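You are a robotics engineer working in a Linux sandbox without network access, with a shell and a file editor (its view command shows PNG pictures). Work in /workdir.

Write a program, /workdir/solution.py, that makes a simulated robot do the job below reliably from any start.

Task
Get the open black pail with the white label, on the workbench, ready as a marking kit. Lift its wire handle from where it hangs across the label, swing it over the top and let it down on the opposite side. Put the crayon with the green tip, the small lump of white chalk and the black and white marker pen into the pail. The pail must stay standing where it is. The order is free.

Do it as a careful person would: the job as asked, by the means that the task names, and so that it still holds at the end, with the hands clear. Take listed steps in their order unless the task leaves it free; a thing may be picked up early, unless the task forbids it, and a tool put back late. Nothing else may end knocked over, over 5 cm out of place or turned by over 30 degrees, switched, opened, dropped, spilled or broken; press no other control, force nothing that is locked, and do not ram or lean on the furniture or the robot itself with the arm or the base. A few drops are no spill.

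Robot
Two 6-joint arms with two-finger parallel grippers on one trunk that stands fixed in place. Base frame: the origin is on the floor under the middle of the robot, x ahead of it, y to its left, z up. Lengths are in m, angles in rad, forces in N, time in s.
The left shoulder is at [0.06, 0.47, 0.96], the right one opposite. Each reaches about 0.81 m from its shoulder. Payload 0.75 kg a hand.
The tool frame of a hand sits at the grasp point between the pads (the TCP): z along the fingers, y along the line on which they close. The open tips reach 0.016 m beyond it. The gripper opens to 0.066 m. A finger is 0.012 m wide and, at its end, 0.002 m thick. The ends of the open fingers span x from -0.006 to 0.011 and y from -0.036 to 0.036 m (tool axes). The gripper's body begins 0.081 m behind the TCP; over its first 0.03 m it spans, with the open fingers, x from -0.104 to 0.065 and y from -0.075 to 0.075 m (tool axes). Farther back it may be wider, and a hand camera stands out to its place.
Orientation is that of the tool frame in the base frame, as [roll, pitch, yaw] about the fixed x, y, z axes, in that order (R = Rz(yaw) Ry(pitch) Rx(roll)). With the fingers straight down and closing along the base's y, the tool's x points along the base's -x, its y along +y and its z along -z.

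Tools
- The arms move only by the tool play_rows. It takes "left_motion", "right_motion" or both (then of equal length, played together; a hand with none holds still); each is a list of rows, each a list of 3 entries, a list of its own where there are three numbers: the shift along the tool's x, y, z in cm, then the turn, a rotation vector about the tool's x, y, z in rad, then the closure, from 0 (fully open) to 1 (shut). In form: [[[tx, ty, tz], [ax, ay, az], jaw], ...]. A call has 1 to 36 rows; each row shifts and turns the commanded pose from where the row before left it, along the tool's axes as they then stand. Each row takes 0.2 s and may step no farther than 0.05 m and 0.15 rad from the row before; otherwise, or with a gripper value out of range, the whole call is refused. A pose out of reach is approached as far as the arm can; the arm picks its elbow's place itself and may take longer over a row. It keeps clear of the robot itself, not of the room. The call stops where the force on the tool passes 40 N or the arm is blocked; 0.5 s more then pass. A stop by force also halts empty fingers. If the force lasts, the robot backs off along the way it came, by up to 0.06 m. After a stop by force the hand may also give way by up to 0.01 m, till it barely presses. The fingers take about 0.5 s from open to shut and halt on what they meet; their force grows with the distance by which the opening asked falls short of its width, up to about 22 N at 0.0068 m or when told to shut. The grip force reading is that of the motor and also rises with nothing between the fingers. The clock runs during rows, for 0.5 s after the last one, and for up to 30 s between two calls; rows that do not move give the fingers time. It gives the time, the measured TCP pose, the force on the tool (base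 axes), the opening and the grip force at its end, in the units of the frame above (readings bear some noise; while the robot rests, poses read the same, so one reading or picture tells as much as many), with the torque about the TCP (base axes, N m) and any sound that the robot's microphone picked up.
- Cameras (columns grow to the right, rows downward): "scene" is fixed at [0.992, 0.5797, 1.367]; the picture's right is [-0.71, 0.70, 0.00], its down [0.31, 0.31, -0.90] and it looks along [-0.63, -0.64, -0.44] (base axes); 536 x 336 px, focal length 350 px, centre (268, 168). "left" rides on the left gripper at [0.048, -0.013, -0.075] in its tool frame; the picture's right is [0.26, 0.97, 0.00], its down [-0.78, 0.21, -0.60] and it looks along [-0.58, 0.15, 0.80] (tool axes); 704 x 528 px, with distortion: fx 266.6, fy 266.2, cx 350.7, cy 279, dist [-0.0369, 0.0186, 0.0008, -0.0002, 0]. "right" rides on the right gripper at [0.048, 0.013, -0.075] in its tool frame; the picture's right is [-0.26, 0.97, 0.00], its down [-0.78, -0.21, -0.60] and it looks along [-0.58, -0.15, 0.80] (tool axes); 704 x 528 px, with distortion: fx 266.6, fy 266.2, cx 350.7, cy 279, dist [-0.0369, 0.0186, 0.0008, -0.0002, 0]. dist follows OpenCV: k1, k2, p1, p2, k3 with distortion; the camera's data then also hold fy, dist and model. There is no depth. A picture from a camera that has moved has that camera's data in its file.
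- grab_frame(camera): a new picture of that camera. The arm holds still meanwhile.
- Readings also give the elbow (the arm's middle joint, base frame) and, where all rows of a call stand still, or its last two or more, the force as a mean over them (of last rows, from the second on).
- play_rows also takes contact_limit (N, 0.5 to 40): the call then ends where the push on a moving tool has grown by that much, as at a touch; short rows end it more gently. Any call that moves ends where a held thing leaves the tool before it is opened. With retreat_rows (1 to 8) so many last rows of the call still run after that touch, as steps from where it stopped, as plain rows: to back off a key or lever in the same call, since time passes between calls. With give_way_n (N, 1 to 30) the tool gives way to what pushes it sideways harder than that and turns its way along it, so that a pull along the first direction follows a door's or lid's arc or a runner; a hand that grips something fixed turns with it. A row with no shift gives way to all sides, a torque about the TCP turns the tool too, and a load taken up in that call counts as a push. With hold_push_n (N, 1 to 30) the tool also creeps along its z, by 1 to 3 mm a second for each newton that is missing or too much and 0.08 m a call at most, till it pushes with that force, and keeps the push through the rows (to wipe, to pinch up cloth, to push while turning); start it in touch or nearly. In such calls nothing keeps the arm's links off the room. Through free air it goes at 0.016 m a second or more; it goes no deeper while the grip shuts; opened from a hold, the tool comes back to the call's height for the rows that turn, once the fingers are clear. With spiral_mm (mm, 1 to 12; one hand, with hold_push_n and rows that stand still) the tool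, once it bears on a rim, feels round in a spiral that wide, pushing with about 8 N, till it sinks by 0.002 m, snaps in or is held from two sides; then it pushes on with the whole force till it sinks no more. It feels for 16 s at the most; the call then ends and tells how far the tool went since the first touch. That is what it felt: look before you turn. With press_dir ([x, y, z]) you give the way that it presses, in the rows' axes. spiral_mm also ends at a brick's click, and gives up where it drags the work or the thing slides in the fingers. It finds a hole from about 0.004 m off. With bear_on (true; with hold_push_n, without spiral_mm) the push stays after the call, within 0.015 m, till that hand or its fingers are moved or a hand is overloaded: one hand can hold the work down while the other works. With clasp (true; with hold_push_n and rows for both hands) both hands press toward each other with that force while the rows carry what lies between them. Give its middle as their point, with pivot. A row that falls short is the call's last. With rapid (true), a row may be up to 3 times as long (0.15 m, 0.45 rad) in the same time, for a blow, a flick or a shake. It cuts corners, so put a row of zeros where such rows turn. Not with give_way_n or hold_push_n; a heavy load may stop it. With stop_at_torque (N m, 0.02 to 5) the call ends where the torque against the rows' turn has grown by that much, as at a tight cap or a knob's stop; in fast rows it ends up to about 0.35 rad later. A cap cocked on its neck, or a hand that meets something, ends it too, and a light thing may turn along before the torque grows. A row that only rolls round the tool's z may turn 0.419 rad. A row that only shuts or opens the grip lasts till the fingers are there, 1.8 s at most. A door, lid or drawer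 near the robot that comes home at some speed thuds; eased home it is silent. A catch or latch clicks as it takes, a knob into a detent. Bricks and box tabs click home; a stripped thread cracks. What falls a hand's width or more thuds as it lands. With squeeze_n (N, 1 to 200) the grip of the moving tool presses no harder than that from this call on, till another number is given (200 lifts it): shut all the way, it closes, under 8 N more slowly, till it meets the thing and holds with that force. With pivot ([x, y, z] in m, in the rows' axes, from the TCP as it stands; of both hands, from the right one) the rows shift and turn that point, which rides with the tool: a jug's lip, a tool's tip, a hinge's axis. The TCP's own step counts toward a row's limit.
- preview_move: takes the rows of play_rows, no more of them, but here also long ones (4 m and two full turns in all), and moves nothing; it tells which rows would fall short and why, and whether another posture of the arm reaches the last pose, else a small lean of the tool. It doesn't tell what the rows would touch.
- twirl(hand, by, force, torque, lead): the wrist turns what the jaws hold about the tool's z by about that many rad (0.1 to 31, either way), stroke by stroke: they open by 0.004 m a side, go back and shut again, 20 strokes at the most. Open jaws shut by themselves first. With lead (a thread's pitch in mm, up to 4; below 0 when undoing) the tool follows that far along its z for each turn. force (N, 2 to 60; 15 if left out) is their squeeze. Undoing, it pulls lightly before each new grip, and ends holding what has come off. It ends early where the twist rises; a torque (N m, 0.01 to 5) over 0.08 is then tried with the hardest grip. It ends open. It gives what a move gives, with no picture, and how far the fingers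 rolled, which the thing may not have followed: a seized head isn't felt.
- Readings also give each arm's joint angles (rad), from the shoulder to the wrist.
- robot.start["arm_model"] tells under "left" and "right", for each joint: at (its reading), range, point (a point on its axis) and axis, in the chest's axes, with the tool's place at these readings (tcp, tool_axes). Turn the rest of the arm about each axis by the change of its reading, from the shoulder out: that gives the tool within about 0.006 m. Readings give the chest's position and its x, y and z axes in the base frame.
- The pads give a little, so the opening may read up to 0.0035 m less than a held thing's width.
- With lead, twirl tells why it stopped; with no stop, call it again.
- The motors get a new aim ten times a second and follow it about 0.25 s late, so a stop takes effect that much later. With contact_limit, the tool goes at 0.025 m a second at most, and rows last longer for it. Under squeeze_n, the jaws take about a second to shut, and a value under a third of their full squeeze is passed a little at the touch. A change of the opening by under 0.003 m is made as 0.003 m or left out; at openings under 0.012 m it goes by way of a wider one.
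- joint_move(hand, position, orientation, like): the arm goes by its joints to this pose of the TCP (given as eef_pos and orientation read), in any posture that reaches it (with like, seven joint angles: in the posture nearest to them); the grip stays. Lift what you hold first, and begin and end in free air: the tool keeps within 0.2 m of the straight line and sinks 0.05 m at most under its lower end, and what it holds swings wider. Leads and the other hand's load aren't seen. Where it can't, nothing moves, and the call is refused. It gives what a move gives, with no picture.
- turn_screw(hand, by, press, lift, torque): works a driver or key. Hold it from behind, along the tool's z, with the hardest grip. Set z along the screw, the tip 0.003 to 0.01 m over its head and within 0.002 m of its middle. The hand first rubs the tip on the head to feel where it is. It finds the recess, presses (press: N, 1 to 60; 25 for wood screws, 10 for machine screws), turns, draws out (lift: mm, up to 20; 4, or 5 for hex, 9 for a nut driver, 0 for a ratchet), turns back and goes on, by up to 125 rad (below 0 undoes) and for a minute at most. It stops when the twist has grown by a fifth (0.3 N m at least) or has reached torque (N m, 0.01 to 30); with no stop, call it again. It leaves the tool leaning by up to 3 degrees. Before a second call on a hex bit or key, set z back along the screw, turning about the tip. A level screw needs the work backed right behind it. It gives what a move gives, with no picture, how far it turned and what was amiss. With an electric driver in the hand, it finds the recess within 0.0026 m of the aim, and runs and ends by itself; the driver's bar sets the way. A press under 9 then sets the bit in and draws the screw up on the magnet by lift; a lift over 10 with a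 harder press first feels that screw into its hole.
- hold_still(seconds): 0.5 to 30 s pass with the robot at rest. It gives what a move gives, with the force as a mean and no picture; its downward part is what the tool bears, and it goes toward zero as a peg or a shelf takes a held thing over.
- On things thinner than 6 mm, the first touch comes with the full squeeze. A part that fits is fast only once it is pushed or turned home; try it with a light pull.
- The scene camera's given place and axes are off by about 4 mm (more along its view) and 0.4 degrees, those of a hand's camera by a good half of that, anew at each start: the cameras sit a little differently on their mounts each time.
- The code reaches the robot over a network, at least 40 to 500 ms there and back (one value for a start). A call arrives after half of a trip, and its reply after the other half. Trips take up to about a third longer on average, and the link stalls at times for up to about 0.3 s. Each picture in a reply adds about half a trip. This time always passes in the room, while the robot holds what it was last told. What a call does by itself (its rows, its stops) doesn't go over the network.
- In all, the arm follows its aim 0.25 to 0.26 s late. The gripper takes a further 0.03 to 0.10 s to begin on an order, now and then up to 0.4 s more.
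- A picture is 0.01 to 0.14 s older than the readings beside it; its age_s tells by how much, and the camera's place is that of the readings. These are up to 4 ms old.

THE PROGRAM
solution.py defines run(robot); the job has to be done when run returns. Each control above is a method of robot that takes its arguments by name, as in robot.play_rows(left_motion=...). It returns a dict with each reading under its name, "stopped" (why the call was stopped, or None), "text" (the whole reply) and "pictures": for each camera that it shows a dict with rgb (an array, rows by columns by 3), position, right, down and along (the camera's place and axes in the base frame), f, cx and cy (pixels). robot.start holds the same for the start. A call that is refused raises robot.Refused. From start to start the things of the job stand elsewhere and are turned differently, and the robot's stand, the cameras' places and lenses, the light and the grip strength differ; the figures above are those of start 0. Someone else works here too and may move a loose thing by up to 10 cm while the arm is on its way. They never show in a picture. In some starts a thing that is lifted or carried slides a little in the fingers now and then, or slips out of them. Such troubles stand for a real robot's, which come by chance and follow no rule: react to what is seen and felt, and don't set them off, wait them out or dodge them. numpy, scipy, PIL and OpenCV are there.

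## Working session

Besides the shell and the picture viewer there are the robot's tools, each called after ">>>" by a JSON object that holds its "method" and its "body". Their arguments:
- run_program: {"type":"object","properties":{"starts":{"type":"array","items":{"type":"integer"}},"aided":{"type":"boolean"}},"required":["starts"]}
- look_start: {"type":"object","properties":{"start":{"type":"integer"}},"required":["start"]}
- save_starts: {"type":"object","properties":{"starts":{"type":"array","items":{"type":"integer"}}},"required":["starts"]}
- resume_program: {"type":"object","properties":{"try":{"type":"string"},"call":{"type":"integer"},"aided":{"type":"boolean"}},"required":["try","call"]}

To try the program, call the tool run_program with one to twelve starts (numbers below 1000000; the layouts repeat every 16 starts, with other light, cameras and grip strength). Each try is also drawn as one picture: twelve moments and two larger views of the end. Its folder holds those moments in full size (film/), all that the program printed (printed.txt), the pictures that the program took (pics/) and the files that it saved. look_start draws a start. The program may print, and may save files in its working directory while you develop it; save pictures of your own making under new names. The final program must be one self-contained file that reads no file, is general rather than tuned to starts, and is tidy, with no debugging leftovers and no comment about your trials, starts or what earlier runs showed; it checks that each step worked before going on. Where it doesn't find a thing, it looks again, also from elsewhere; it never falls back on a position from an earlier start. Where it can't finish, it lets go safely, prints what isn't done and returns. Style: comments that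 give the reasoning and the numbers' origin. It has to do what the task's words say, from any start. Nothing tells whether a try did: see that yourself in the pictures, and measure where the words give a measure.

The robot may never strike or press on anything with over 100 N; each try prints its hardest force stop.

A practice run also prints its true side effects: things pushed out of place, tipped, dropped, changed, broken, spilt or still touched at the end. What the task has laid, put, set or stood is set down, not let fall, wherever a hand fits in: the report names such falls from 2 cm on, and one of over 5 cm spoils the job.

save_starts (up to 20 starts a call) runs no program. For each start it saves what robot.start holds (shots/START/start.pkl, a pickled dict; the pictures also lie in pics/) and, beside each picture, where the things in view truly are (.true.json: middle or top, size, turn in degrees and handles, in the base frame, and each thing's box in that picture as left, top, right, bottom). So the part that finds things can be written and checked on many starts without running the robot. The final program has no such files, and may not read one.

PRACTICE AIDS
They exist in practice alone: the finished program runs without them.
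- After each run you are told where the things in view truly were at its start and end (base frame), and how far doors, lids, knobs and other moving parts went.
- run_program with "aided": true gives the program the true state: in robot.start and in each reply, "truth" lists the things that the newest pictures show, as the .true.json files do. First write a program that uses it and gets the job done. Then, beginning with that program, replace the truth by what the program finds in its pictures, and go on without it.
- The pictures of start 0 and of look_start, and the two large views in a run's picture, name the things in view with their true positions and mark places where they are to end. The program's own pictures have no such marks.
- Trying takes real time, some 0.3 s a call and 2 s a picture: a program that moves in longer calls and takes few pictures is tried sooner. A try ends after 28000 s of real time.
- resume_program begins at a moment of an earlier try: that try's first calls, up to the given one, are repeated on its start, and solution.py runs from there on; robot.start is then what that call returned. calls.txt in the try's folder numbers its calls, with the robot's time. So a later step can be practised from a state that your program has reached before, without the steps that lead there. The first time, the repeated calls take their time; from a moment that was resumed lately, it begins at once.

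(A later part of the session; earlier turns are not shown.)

>>> {"method": "run_program", "body": {"starts": [206,207,208,209,210,211]}}

```text
start 206: the program ran to its end; ended at 346 s after 138 calls; force stops 0; side effects: none; picture: runs/035_start206/film.png
truly, at the start (base frame, m): wire handle of the pail middle [0.422, 0.085, 0.919], turned to -0.0 degrees (shut 0.0, open 170.0); marking crayon middle [0.538, -0.351, 0.808], turned -114.0 degrees; primer pail middle [0.391, 0.03, 0.889], turned -93.0 degrees; lump of chalk middle [0.482, -0.161, 0.807], turned 155.0 degrees; marker pen middle [0.534, 0.194, 0.809], turned -52.0 degrees; M8 nut middle [0.626, -0.137, 0.857], turned 4.0 degrees
truly, at the end (base frame, m): wire handle of the pail middle [0.364, -0.022, 0.99], turned to 170.0 degrees (shut 0.0, open 170.0); primer pail middle [0.39, 0.028, 0.889], turned -91.0 degrees; vice jaw middle [0.335, -0.75, 0.87], slid to -0.0 (shut 0.0, open 0.08); vice screw bar middle [0.26, -0.75, 0.846], turned to -0.0 degrees (shut 0.0, open 200.0)
truly, parts that move: wire handle of the pail turns from 0 (shut) to 170 (open) degrees: -0 at the start, -0 to 170 on the way, 170 at the end; vice jaw slides from 0 (shut) to 80 (open) mm: -0 at the start, -0 to -0 on the way, -0 at the end; vice screw bar turns from 0 (shut) to 200 (open) degrees: -0 at the start, -0 to -0 on the way, -0 at the end; left bench drawer slides from 0 (shut) to 330 (open) mm: 0 at the start, 0 to 0 on the way, 0 at the end; right bench drawer slides from 0 (shut) to 330 (open) mm: 0 at the start, 0 to 0 on the way, 0 at the end

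start 207: the program ran to its end; ended at 345 s after 142 calls; force stops 0; side effects: none; picture: runs/035_start207/film.png
truly, at the start (base frame, m): wire handle of the pail middle [0.47, 0.1, 0.919], turned to -0.0 degrees (shut 0.0, open 170.0); marking crayon middle [0.554, -0.215, 0.808], turned -168.0 degrees; primer pail middle [0.528, 0.076, 0.889], turned 4.0 degrees; lump of chalk middle [0.5, -0.319, 0.807], turned 57.0 degrees; marker pen middle [0.558, 0.2, 0.809], turned -171.0 degrees
truly, at the end (base frame, m): wire handle of the pail middle [0.571, 0.064, 0.99], turned to 170.0 degrees (shut 0.0, open 170.0); primer pail middle [0.519, 0.084, 0.889], turned 5.0 degrees; vice jaw middle [0.385, -0.7, 0.87], slid to -0.0 (shut 0.0, open 0.08); vice screw bar middle [0.31, -0.7, 0.846], turned to -0.0 degrees (shut 0.0, open 200.0)
truly, parts that move: wire handle of the pail turns from 0 (shut) to 170 (open) degrees: -0 at the start, -0 to 170 on the way, 170 at the end; vice jaw slides from 0 (shut) to 80 (open) mm: -0 at the start, -0 to -0 on the way, -0 at the end; vice screw bar turns from 0 (shut) to 200 (open) degrees: -0 at the start, -0 to -0 on the way, -0 at the end; left bench drawer slides from 0 (shut) to 330 (open) mm: 0 at the start, 0 to 0 on the way, 0 at the end; right bench drawer slides from 0 (shut) to 330 (open) mm: 0 at the start, 0 to 0 on the way, 0 at the end

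start 208: the program ran to its end; ended at 469 s after 192 calls; force stops 0; side effects: none; picture: runs/035_start208/film.png
truly, at the start (base frame, m): wire handle of the pail middle [0.494, 0.018, 0.919], turned to -0.0 degrees (shut 0.0, open 170.0); marking crayon middle [0.663, -0.221, 0.808], turned 81.0 degrees; primer pail middle [0.522, 0.074, 0.889], turned 90.0 degrees; lump of chalk middle [0.461, -0.313, 0.807], turned -55.0 degrees; marker pen middle [0.478, 0.253, 0.809], turned 131.0 degrees
truly, at the end (base frame, m): wire handle of the pail middle [0.548, 0.124, 0.99], turned to 170.0 degrees (shut 0.0, open 170.0); primer pail middle [0.523, 0.074, 0.889], turned 90.0 degrees; vice jaw middle [0.435, -0.7, 0.87], slid to -0.0 (shut 0.0, open 0.08); vice screw bar middle [0.36, -0.7, 0.846], turned to -0.0 degrees (shut 0.0, open 200.0)
truly, parts that move: wire handle of the pail turns from 0 (shut) to 170 (open) degrees: -0 at the start, -0 to 170 on the way, 170 at the end; vice jaw slides from 0 (shut) to 80 (open) mm: -0 at the start, -0 to -0 on the way, -0 at the end; vice screw bar turns from 0 (shut) to 200 (open) degrees: -0 at the start, -0 to -0 on the way, -0 at the end; left bench drawer slides from 0 (shut) to 330 (open) mm: 0 at the start, 0 to 0 on the way, 0 at the end; right bench drawer slides from 0 (shut) to 330 (open) mm: 0 at the start, 0 to 0 on the way, 0 at the end
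Setback: the marker pen is not between the fingers.
Setback: the marker pen does not show in the pail.

start 209: the program ran to its end; ended at 369 s after 141 calls; force stops 0; side effects: none; picture: runs/035_start209/film.png
truly, at the start (base frame, m): wire handle of the pail middle [0.387, 0.158, 0.919], turned to -0.0 degrees (shut 0.0, open 170.0); marking crayon middle [0.565, -0.264, 0.808], turned 78.0 degrees; primer pail middle [0.444, 0.131, 0.889], turned 1.0 degrees; lump of chalk middle [0.609, -0.062, 0.807], turned -75.0 degrees; marker pen middle [0.56, 0.377, 0.809], turned 110.0 degrees; vice jaw middle [0.385, -0.65, 0.87], slid to -0.0 (shut 0.0, open 0.08); vice screw bar middle [0.31, -0.65, 0.846], turned to -0.0 degrees (shut 0.0, open 200.0)
truly, at the end (base frame, m): wire handle of the pail middle [0.493, 0.111, 0.99], turned to 170.0 degrees (shut 0.0, open 170.0); marking crayon middle [0.482, 0.137, 0.813], turned 64.0 degrees; primer pail middle [0.441, 0.133, 0.889], turned 4.0 degrees; marker pen middle [0.427, 0.122, 0.814], turned 124.0 degrees; vice jaw middle [0.385, -0.65, 0.87], slid to -0.0 (shut 0.0, open 0.08); vice screw bar middle [0.31, -0.65, 0.846], turned to -0.0 degrees (shut 0.0, open 200.0)
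truly, parts that move: wire handle of the pail turns from 0 (shut) to 170 (open) degrees: -0 at the start, -0 to 170 on the way, 170 at the end; vice jaw slides from 0 (shut) to 80 (open) mm: -0 at the start, -0 to -0 on the way, -0 at the end; vice screw bar turns from 0 (shut) to 200 (open) degrees: -0 at the start, -0 to -0 on the way, -0 at the end; left bench drawer slides from 0 (shut) to 330 (open) mm: 0 at the start, 0 to 0 on the way, 0 at the end; right bench drawer slides from 0 (shut) to 330 (open) mm: 0 at the start, 0 to 0 on the way, 0 at the end

start 210: the program ran to its end; ended at 345 s after 146 calls; force stops 0; side effects: none; picture: runs/035_start210/film.png
truly, at the start (base frame, m): wire handle of the pail middle [0.412, 0.022, 0.919], turned to -0.0 degrees (shut 0.0, open 170.0); marking crayon middle [0.532, -0.122, 0.808], turned 1.0 degrees; primer pail middle [0.47, 0.045, 0.889], turned 48.0 degrees; lump of chalk middle [0.504, -0.181, 0.807], turned -137.0 degrees; marker pen middle [0.54, 0.29, 0.809], turned 8.0 degrees
truly, at the end (base frame, m): wire handle of the pail middle [0.521, 0.066, 0.99], turned to 170.0 degrees (shut 0.0, open 170.0); primer pail middle [0.468, 0.045, 0.889], turned 49.0 degrees; vice jaw middle [0.385, -0.7, 0.87], slid to -0.0 (shut 0.0, open 0.08); vice screw bar middle [0.31, -0.7, 0.846], turned to -0.0 degrees (shut 0.0, open 200.0)
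truly, parts that move: wire handle of the pail turns from 0 (shut) to 170 (open) degrees: -0 at the start, -0 to 170 on the way, 170 at the end; vice jaw slides from 0 (shut) to 80 (open) mm: -0 at the start, -0 to -0 on the way, -0 at the end; vice screw bar turns from 0 (shut) to 200 (open) degrees: -0 at the start, -0 to -0 on the way, -0 at the end; left bench drawer slides from 0 (shut) to 330 (open) mm: 0 at the start, 0 to 0 on the way, 0 at the end; right bench drawer slides from 0 (shut) to 330 (open) mm: 0 at the start, 0 to 0 on the way, 0 at the end

start 211: the program ran to its end; ended at 355 s after 140 calls; force stops 0; side effects: none; picture: runs/035_start211/film.png
truly, at the start (base frame, m): wire handle of the pail middle [0.409, 0.036, 0.919], turned to -0.0 degrees (shut 0.0, open 170.0); marking crayon middle [0.578, -0.256, 0.808], turned -169.0 degrees; primer pail middle [0.457, -0.004, 0.889], turned -13.0 degrees; lump of chalk middle [0.595, -0.172, 0.807], turned -139.0 degrees; marker pen middle [0.58, 0.36, 0.809], turned 137.0 degrees
truly, at the end (base frame, m): wire handle of the pail middle [0.502, -0.04, 0.99], turned to 170.0 degrees (shut 0.0, open 170.0); primer pail middle [0.458, -0.005, 0.889], turned -12.0 degrees; vice jaw middle [0.385, -0.65, 0.87], slid to -0.0 (shut 0.0, open 0.08); vice screw bar middle [0.31, -0.65, 0.846], turned to -0.0 degrees (shut 0.0, open 200.0)
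truly, parts that move: wire handle of the pail turns from 0 (shut) to 170 (open) degrees: -0 at the start, -0 to 170 on the way, 170 at the end; vice jaw slides from 0 (shut) to 80 (open) mm: -0 at the start, -0 to -0 on the way, -0 at the end; vice screw bar turns from 0 (shut) to 200 (open) degrees: -0 at the start, -0 to -0 on the way, -0 at the end; left bench drawer slides from 0 (shut) to 330 (open) mm: 0 at the start, 0 to 0 on the way, 0 at the end; right bench drawer slides from 0 (shut) to 330 (open) mm: 0 at the start, 0 to 0 on the way, 0 at the end
```

```bash
cd /workdir && md5sum solution.py && python3 dev/inside.py runs/035_* && cat runs/035_start208/printed.txt && cat dev/inside.py && cat dev/moved.py
```

```text
573b68804eb202968e580af49b8d47a2  solution.py
Setback: the marker pen is not between the fingers.
Setback: the marker pen does not show in the pail.
# the last look into the pail of each try, side by side
import sys,json,glob,re,numpy as np
from PIL import Image,ImageDraw
tiles=[]
for d in sys.argv[1:]:
    n=int(d.split('start')[1]); T=json.load(open(f'shots/{n%16}/pics/000_scene.true.json'))['things']
    c=np.array(next(t for t in T if t['name']=='primer pail')['centre'][:2]+[.81]); best=None
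    for f in sorted(glob.glob(d+'/pics/*_[lr]*.json')):
        j=json.load(open(f)); v=c-j['position']
        if np.hypot(*v[:2])<.095 and -.40<v[2]<-.26:
            a=np.array([j['right'],j['down'],j['along']])@v; u=a[:2]/a[2]*j['f']+(j['cx'],j['cy'])
            if abs(u[0]-j['cx'])<45 and -190<u[1]-j['cy']<45: best=f,u
    f,u=best; im=Image.open(f[:-4]+'png').convert('RGB').crop((u[0]-110,u[1]-110,u[0]+110,u[1]+110)).resize((400,400),Image.LANCZOS)
    ImageDraw.Draw(im).text((4,4),f'{n} {f.split("/")[-1]}',fill='yellow'); tiles.append(im)
m=Image.new('RGB',(1200,400*((len(tiles)+2)//3)))
for i,t in enumerate(tiles): m.paste(t,(i%3*400,i//3*400))
m.save('m.png')
# start:thing -> every close-up near that thing's first place, as seen from above (red ring = its true place at the start)
import sys,json,glob,numpy as np,cv2
rows=[]
for a in sys.argv[1:]:
    n,key=a.split(':'); d=glob.glob(f'runs/*_start{n}')[-1]; T=json.load(open(f'shots/{int(n)%16}/pics/000_scene.true.json'))['things']
    c=np.array(next(t for t in T if key in t['name'])['centre']); s=np.linspace(.16,-.16,240); G=np.stack(np.broadcast_arrays(c[0]+s[:,None],c[1]+s,c[2]),-1); tiles=[]
    for f in sorted(glob.glob(d+'/pics/*_[lr]*.json')):
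        j=json.load(open(f)); v=c-j['position']
        if v[2]>-.215 and np.hypot(*v[:2])<.17:
            A=(G-j['position'])@np.array([j['right'],j['down'],j['along']]).T; u=A[...,:2]/np.maximum(A[...,2:],1e-3); r=np.minimum((u**2).sum(-1,keepdims=True),4)
            u=u*(1+j['dist'][0]*r+j['dist'][1]*r*r)*j['f']+(j['cx'],j['cy'])
            t=cv2.remap(cv2.imread(f[:-4]+'png'),u.astype(np.float32),None,1); cv2.circle(t,(120,120),12,(0,0,255),1)
            cv2.putText(t,f'{n} {key} {f.split("/")[-1][:5]}',(3,14),0,.45,(0,255,255),1); tiles.append(t)
    rows.append(np.hstack((tiles+[np.zeros((240,240,3),np.uint8)]*4)[:4]))
cv2.imwrite('m.png',np.vstack(rows))
```

View /workdir/m.png

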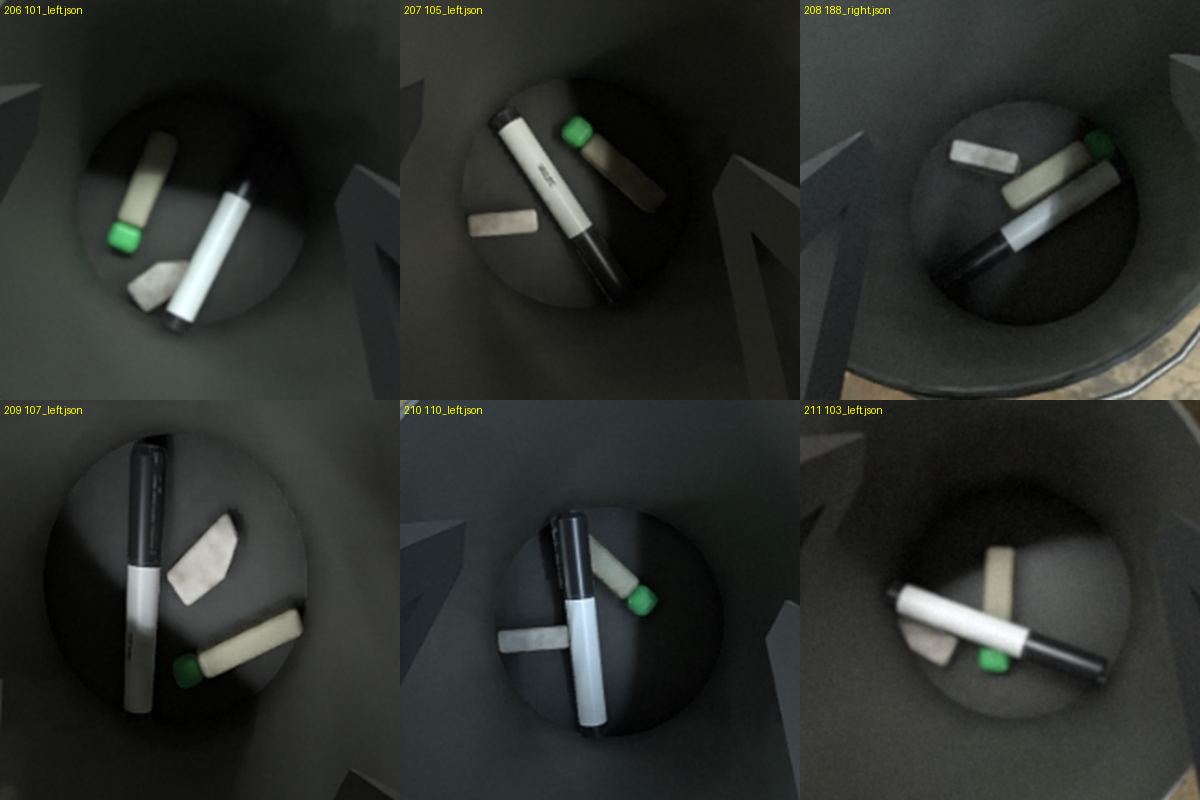

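```bash
cd /workdir && cat src/5_job.py && cat runs/035_start208/calls.txt | cut -c1-150 | sed -n 85,200p
```

```text
# ---------------------------------------------------------------- the job

PARKED = np.array([0, -0.3, 1.6, 0, 1.6, 0])    # high above the arm's own side, out of the other's way

# TCP place and downward() angles in degrees for the left hand; the right mirrors them.
# Together they show all of the bench within reach past a pail anywhere in its middle, and
# their wrists differ enough to tell the joints' errors apart.
SURVEY = ((0.32, 0.33, 1.09, -105, -15, 5), (0.27, 0.05, 1.13, -20, 15, 0), (0.46, 0.34, 1.09, 5, 30, 20),
          (0.44, 0.31, 1.20, 95, -45, -10), (0.38, 0.35, 1.17, 15, 5, 30))
# Each later survey looks from elsewhere, with the joints this far off. It only ever lifts the hand.
ELSEWHERE = (-0.1, -0.1, 0, 0, -0.1, -0.3), (0.1, 0, 0, 0, 0.1, 0.3)

# Least edge supports. A true rim has about 0.55 and a true wire 0.4; wood and clutter under 0.2.
RIM_SEEN, WIRE_SEEN = 0.3, 0.25

THING_SQUEEZE = 12      # N; ample for things of some 20 g, and far from crushing chalk
WIRE_SQUEEZE = 4        # N; lifts the handle, yet lets the wire turn between the pads
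TRIES = 8               # for each thing, for the handle, and for finding what is missing
PAIL_SHIFT = 0.02       # more than this is not the error of two surveys, but a pail that has moved


class Job:
    def __init__(self, robot):
        self.robot = robot
        self.arms = [Arm(robot, "left"), Arm(robot, "right")]
        self.calibration = Calibration(self.arms)
        self.pail, self.clutter, self.places = None, None, {}
        self.home = None            # where the pail stood at first
        self.views = []             # those of the latest survey
        self.stowed = set()
        self.tries = Counter()

    def world(self, without=None, **options):
        places = {thing: place for thing, place in self.places.items() if thing is not without}
        return World(self.pail, self.clutter, places, **options)

    # ---- moving and looking

    def park(self, arm):
        if np.abs(arm.q - PARKED).max() > 0.1:
            arm.follow(route(self.world(), arm, PARKED))

    def go(self, arm, q):
        for other in self.arms:
            if other is not arm:
                self.park(other)
        arm.follow(route(self.world(), arm, q))

    def carry(self, arm, q, load):
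        arm.follow(route(self.world(), arm, q, load, self.calibration.front_edge))

    def look(self, arm):
        view = View(arm, self.robot.grab_frame(camera=arm.side)["pictures"][arm.side])
        self.calibration.add(view)
        return view

    def survey(self):
        """Photograph the bench, and find the pail, its handle, the things and the clutter."""
        for view in self.calibration.views:
            view.forget()
        views = []
        for arm, left in zip(self.arms, (1, -1)):
            arm.grip(0)             # shut fingers hide the least
            for x, y, z, *angles in SURVEY:
                q = arm.solve(np.array([x, left * y, z]), downward(*np.radians(angles) * (left, 1, left)))
                self.go(arm, q + RANDOM.uniform(*ELSEWHERE) if self.views else q)
                views.append(self.look(arm))
        self.views = views
        if self.pail is None:
            self.calibration.leave_out_floor(views)
        self.calibration.adjust()
        if min(self.calibration.support(arm) for arm in self.arms) < 3:
            raise Setback("too few pictures match to calibrate the arms")
        pail = self.find_pail(views)
        colours, known = top_view(views, pail, self.calibration.front_edge)
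        self.places = {}
        for thing in THINGS:
            # The things belong near the pail: the score drops for what lies over 0.45 m off, among other tools.
            score, place = max(((score - max(distance(place, pail) - 0.45, 0), place)
                                for score, place in find_thing(thing, colours, known)), default=(0, None))
            # What was seen in the pail is only believed to lie outside it if it shows plainly.
            if score > (0.75 if thing in self.stowed else thing.on_bench):
                self.places[thing] = place
        self.pail, self.home, self.clutter = pail, self.home or pail, find_clutter(colours, self.places)
        self.stowed -= set(self.places)

    def find_pail(self, views):
        centre, support = find_rim(views, dark_discs(views))
        if support < RIM_SEEN:
            raise Setback("the pail is not to be seen")
        # The handle falls by its weight, so it lies at one of its two stops.
        if self.pail is None:
            fits = [find_handle(views, centre, HANGING, np.radians(np.arange(0, 360, 2)))]
        else:
            yaws = self.pail.yaw + np.radians(np.arange(-30, 31, 2))
            fits = [find_handle(views, centre, elevation, yaws) for elevation in (HANGING, SWUNG)]
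        pail, support = max(fits, key=lambda fit: fit[1])
        if support < WIRE_SEEN:
            raise Setback("the handle is not to be seen")
        return pail

    def look_down(self, arm, target, like, choices, past=None):
        shape = partial(sight_moves, target, arm.mount, like, past)
        sight = plan(self.world(), arm, shape, *choices)
        if sight.cost > COST_LIMIT:
            raise Setback(f"the {arm.side} hand finds no place to look from")
        arm.grip(OPEN)
        self.go(arm, unfold(sight, shape)[0][0])
        view = self.look(arm)
        self.calibration.adjust()
        return view

    def check_in_pail(self, arm, things, like):
        view = self.look_down(arm, vector(self.pail.x, self.pail.y, FLOOR), like, PEEK_RANGE)
        self.stowed |= {thing for thing in things if score_in_pail(thing, view, self.pail) > thing.in_pail}
        for thing in things:
            if thing not in self.stowed:
                raise Setback(f"the {thing.name} does not show in the pail")

    # ---- the things

    def approach(self, thing):
        """Look at a thing from close by, to see that it still lies there. Returns the plan for taking it."""
        for _ in range(3):
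            place, world = self.places[thing], self.world(without=thing)
            shape = partial(grasp_moves, thing, place)
            grasp = min((plan(world, arm, shape, *GRASP_RANGE) for arm in self.arms), key=lambda found: found.cost)
            if grasp.cost > COST_LIMIT:
                raise Setback(f"no hand can get at the {thing.name}")
            view = self.look_down(grasp.arm, vector(place.x, place.y, BENCH), shape(grasp.choice[None]).R[0, 0],
                                  CLOSE_UP_RANGE, self.pail)
            found = find_thing(thing, *top_view([view], self.pail, self.calibration.front_edge))
            # Within 0.015 m is the same place, and there less of the thing in view will do.
            found = [seen for score, seen in found if score > thing.on_bench - 0.05 * (distance(seen, place) < 0.015)]
            if not found:
                raise Setback(f"the {thing.name} is no longer where it was")
            swivel = (found[0].yaw - place.yaw + np.pi / 2) % np.pi - np.pi / 2
            self.places[thing] = found[0]._replace(yaw=place.yaw + swivel)
            if distance(found[0], place) < 0.015 and abs(swivel) < 0.25:
                # Close enough to go on from here, with the same grasp touched up.
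                low, high = np.array(GRASP_RANGE)
                slack = np.array([0.1, 0.1, 0.1, 0.3, 0.004])
                low[0], high[0] = -np.inf, np.inf
                grasp = plan(world, grasp.arm, partial(grasp_moves, thing, self.places[thing]),
                             np.maximum(grasp.choice - slack, low), np.minimum(grasp.choice + slack, high))
                if grasp.cost < COST_LIMIT:
                    return grasp
        raise Setback(f"the {thing.name} does not stay where it is seen")

    def stow(self, thing):
        grasp = self.approach(thing)
        arm = grasp.arm
        way_down, moves = unfold(grasp, partial(grasp_moves, thing, self.places[thing], steps=8))
        opening, load = moves.opening[0, 0], Load(moves.load.points[0, 0], thing.width / 2)
        # Nothing is taken up that cannot be delivered.
        shape = partial(drop_moves, self.pail, load, opening, moves.R[0, 0])
        drop = plan(self.world(hollow=True), arm, shape, *DROP_RANGE)
        if drop.cost > COST_LIMIT:
            raise Setback(f"the {arm.side} hand cannot get over the pail")
        way_in, _ = unfold(drop, partial(shape, steps=8))

        arm.grip(opening)
        self.go(arm, way_down[0])
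        arm.follow(way_down[:-1])
        if length(arm.pose(arm.q)[0] - moves.p[0, -2]) > 0.010:     # in free air it misses by some 3 mm
            raise Setback(f"the fingers met something over the {thing.name}")
        arm.grip(moves.opening[0, -1], squeeze_n=THING_SQUEEZE)
        arm.settle(way_down[-1])
        arm.grip(0)
        self.check_held(arm, thing)
        del self.places[thing]
        try:
            arm.retrace(way_down)
            self.check_held(arm, thing)
            self.carry(arm, way_in[0], load)
            self.check_held(arm, thing)
            self.check_rim(arm)
            self.release(arm, way_in, opening)
        except Setback:
            if self.holds(arm, thing):      # lay it back rather than let it fall
                self.carry(arm, way_down[0], load)
                arm.follow(way_down)
            raise
        self.check_in_pail(arm, [thing], arm.pose(arm.q)[1])

    def holds(self, arm, thing):
        # The pads give, so the opening may read less than the thing's thinnest size.
        return arm.jaw == 1 and 0.6 * thing.height < arm.width < min(thing.length + 0.005, OPEN - 0.005)

    def check_held(self, arm, thing):
        if not self.holds(arm, thing):
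            raise Setback(f"the {thing.name} is not between the fingers")

    def check_rim(self, arm):
        """Before the hand goes in: the pail too is loose, and might have been moved by 0.1 m."""
        view = self.look(arm)
        self.calibration.adjust()
        shifts = np.mgrid[-11:12, -11:12].reshape(2, -1).T * 0.01
        here, anywhere = (find_rim([view], self.pail[:2] + cells)[1] for cells in (np.zeros((1, 2)), shifts))
        # The hand hides up to three quarters of the rim, and then clutter fits about as well as it does.
        if anywhere > here + 0.08:
            raise Setback("the pail is no longer where it was")

    def release(self, arm, way_in, opening):
        try:
            arm.follow(way_in)
            arm.grip(opening)
        finally:
            arm.retrace(way_in)

    # ---- the handle

    def swing(self):
        world = self.world(handle=False)
        options = [(plan(world, arm, partial(swing_moves, self.pail, flip), *SWING_RANGE), flip)
                   for arm in self.arms for flip in (0, 1)]
        options = sorted((pair for pair in options if pair[0].cost < COST_LIMIT), key=lambda pair: pair[0].cost)
        if not options:
            raise Setback("no hand can swing the handle")
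        swing, flip = options[(self.tries["handle"] - 1) % len(options)]    # each try takes the next best
        arm = swing.arm
        arm.grip(PINCH_OPENING)
        self.go(arm, unfold(swing, partial(swing_moves, self.pail, flip))[0][0])
        view = self.look(arm)
        self.calibration.adjust()
        self.pail = self.find_pail(self.views + [view])
        if find_handle([view], self.pail[:2], HANGING, [self.pail.yaw])[1] < WIRE_SEEN / 2:     # the hand hides half
            raise Setback("the handle is no longer where it was")

        steps = 6, 10, 16, 8, 5     # each of 0.01 m, or 5 degrees of the handle
        path, _ = unfold(swing, partial(swing_moves, self.pail, flip, steps=steps))
        way_in, lifting, over, lowering, way_out = np.split(path, np.cumsum(steps[:-1]) + 1)
        arm.follow(way_in)
        arm.grip(0, squeeze_n=WIRE_SQUEEZE)
        # The wire is 3.5 mm thick; at the pads' ends it reads less.
        if not 0.0005 < arm.width < 0.008:
            raise Setback("the wire is not between the fingers")
        arm.follow(lifting)
        arm.grip(FORK_OPENING)
        arm.follow(over)
        arm.grip(0, squeeze_n=WIRE_SQUEEZE)
        arm.follow(lowering[:-1])
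        # The fingers part in the last step, so that the handle sinks onto its stop unforced.
        arm.follow(lowering[-1:], np.array([PINCH_OPENING]))
        arm.follow(way_out)

    # ---- all together

    def let_go(self, arm):
        """Open the fingers where they are, draw them back the way they point, and park."""
        if np.abs(arm.q - PARKED).max() > 0.1:
            arm.grip(min(arm.width + 0.02, OPEN))
            p, R = arm.pose(arm.q)
            way_out = arm.solve(p - np.linspace(0.01, 0.06, 6)[:, None] * R[:, 2], R)
            if posture_cost(arm, way_out) < COST_LIMIT:
                arm.follow(way_out)
            self.park(arm)
        arm.jump(PARKED)

    def attempt(self, step, *arguments):
        """Run a step; after a setback bring the hands clear. Tells whether it worked."""
        try:
            step(*arguments)
            return True
        except (Setback, self.robot.Refused) as setback:
            print(f"Setback: {setback}.")
        for arm in self.arms * 2:       # a second go, in case the first is stopped as well
            with suppress(Setback, self.robot.Refused):
                self.let_go(arm)
        return False

    def may_try(self, what):
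        self.tries[what] += 1
        return self.tries[what] <= TRIES

    def work(self):
        """Do what the latest survey calls for. Tells whether there was anything to do."""
        waiting = [thing for thing in self.places if self.tries[thing] < TRIES]
        # A thing that has given trouble goes last, so that it does not hold up the others.
        for thing in sorted(waiting, key=lambda thing: self.tries[thing]):
            self.tries[thing] += 1
            if not self.attempt(self.stow, thing):
                break                   # the bench may have changed
        if waiting:
            return True
        missing = [thing for thing in THINGS if thing not in self.stowed and thing not in self.places]
        if missing and self.may_try("searching"):
            # It may have slipped into the pail. Each look is taken with another hand and turn of it.
            arm = self.arms[self.tries["searching"] % 2]
            if not self.attempt(self.check_in_pail, arm, missing, downward(RANDOM.uniform(-np.pi, np.pi))):
                return True
        if self.pail.handle != SWUNG and self.may_try("handle"):
            self.attempt(self.swing)
            return True
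        return False

    def report(self):
        for thing in THINGS:
            if thing not in self.stowed:
                print(f"Not done: the {thing.name} is not seen to be in the pail.")
        if self.pail is None or self.pail.handle != SWUNG:
            print("Not done: the handle is not seen to be on the far side.")
        if self.pail and distance(self.pail, self.home) > PAIL_SHIFT:
            print(f"Not done: the pail stands {distance(self.pail, self.home):.2f} m from where it stood.")

    def run(self):
        for arm in self.arms:
            self.attempt(arm.jump, PARKED)
        # Every round begins by looking, so the last one only confirms that all is done.
        busy = True
        while busy:
            busy = self.work() if self.attempt(self.survey) else self.may_try("survey")
        for arm in self.arms:
            self.attempt(self.park, arm)
        self.report()


def run(robot):
    Job(robot).run()
85 199.1 s grab_frame
86 204.2 s play_rows
87 204.2 s grab_frame
88 207.6 s play_rows
89 207.7 s grab_frame
90 212.6 s play_rows
91 214.4 s play_rows
92 219.7 s play_rows
93 219.7 s grab_frame
94 224.5 s play_rows
95 224.6 s grab_frame
96 228.3 s play_rows
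97 228.3 s grab_frame
98 233.6 s play_rows
99 233.6 s grab_frame
100 237.7 s play_rows
101 237.8 s grab_frame
102 243.8 s play_rows
103 246.4 s play_rows
104 249.9 s play_rows
105 250.0 s grab_frame
106 253.3 s play_rows
107 254.9 s play_rows
108 257.3 s play_rows
109 260.0 s play_rows
110 261.0 s play_rows
111 262.8 s play_rows
112 265.3 s play_rows
113 269.7 s play_rows
114 269.8 s grab_frame
115 272.9 s play_rows
116 273.8 s play_rows
117 276.3 s play_rows
118 277.3 s play_rows
119 282.3 s play_rows
120 282.4 s grab_frame
121 283.8 s play_rows
122 285.9 s play_rows
123 289.5 s play_rows
124 290.3 s joint_move
125 291.1 s joint_move
126 291.9 s joint_move
127 292.6 s joint_move
128 297.4 s play_rows
129 303.0 s play_rows
130 303.0 s grab_frame
131 308.1 s play_rows
132 308.1 s grab_frame
133 311.3 s play_rows
134 311.4 s grab_frame
135 316.5 s play_rows
136 316.6 s grab_frame
137 320.3 s play_rows
138 320.3 s grab_frame
139 321.4 s play_rows
140 323.4 s play_rows
141 328.1 s play_rows
142 328.2 s grab_frame
143 332.3 s play_rows
144 332.3 s grab_frame
145 335.8 s play_rows
146 335.9 s grab_frame
147 340.5 s play_rows
148 340.7 s grab_frame
149 345.0 s play_rows
150 345.0 s grab_frame
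151 350.1 s play_rows
152 357.9 s play_rows
153 361.3 s play_rows
154 361.3 s grab_frame
155 369.4 s play_rows
156 377.2 s play_rows
157 379.8 s play_rows
158 385.9 s play_rows
159 386.0 s grab_frame
160 390.0 s play_rows
161 395.5 s play_rows
162 398.3 s play_rows
163 399.2 s play_rows
164 403.2 s play_rows
165 404.2 s play_rows
166 406.3 s play_rows
167 407.6 s play_rows
168 409.4 s play_rows
169 411.5 s play_rows
170 415.9 s play_rows
171 415.9 s grab_frame
172 420.6 s play_rows
173 420.7 s grab_frame
174 424.7 s play_rows
175 424.8 s grab_frame
176 430.0 s play_rows
177 430.1 s grab_frame
178 434.3 s play_rows
179 434.4 s grab_frame
180 439.3 s play_rows
181 441.1 s play_rows
182 445.4 s play_rows
183 445.5 s grab_frame
184 450.0 s play_rows
185 450.1 s grab_frame
186 453.8 s play_rows
187 453.8 s grab_frame
188 459.2 s play_rows
189 459.2 s grab_frame
190 463.4 s play_rows
191 463.4 s grab_frame
192 469.1 s play_rows
```

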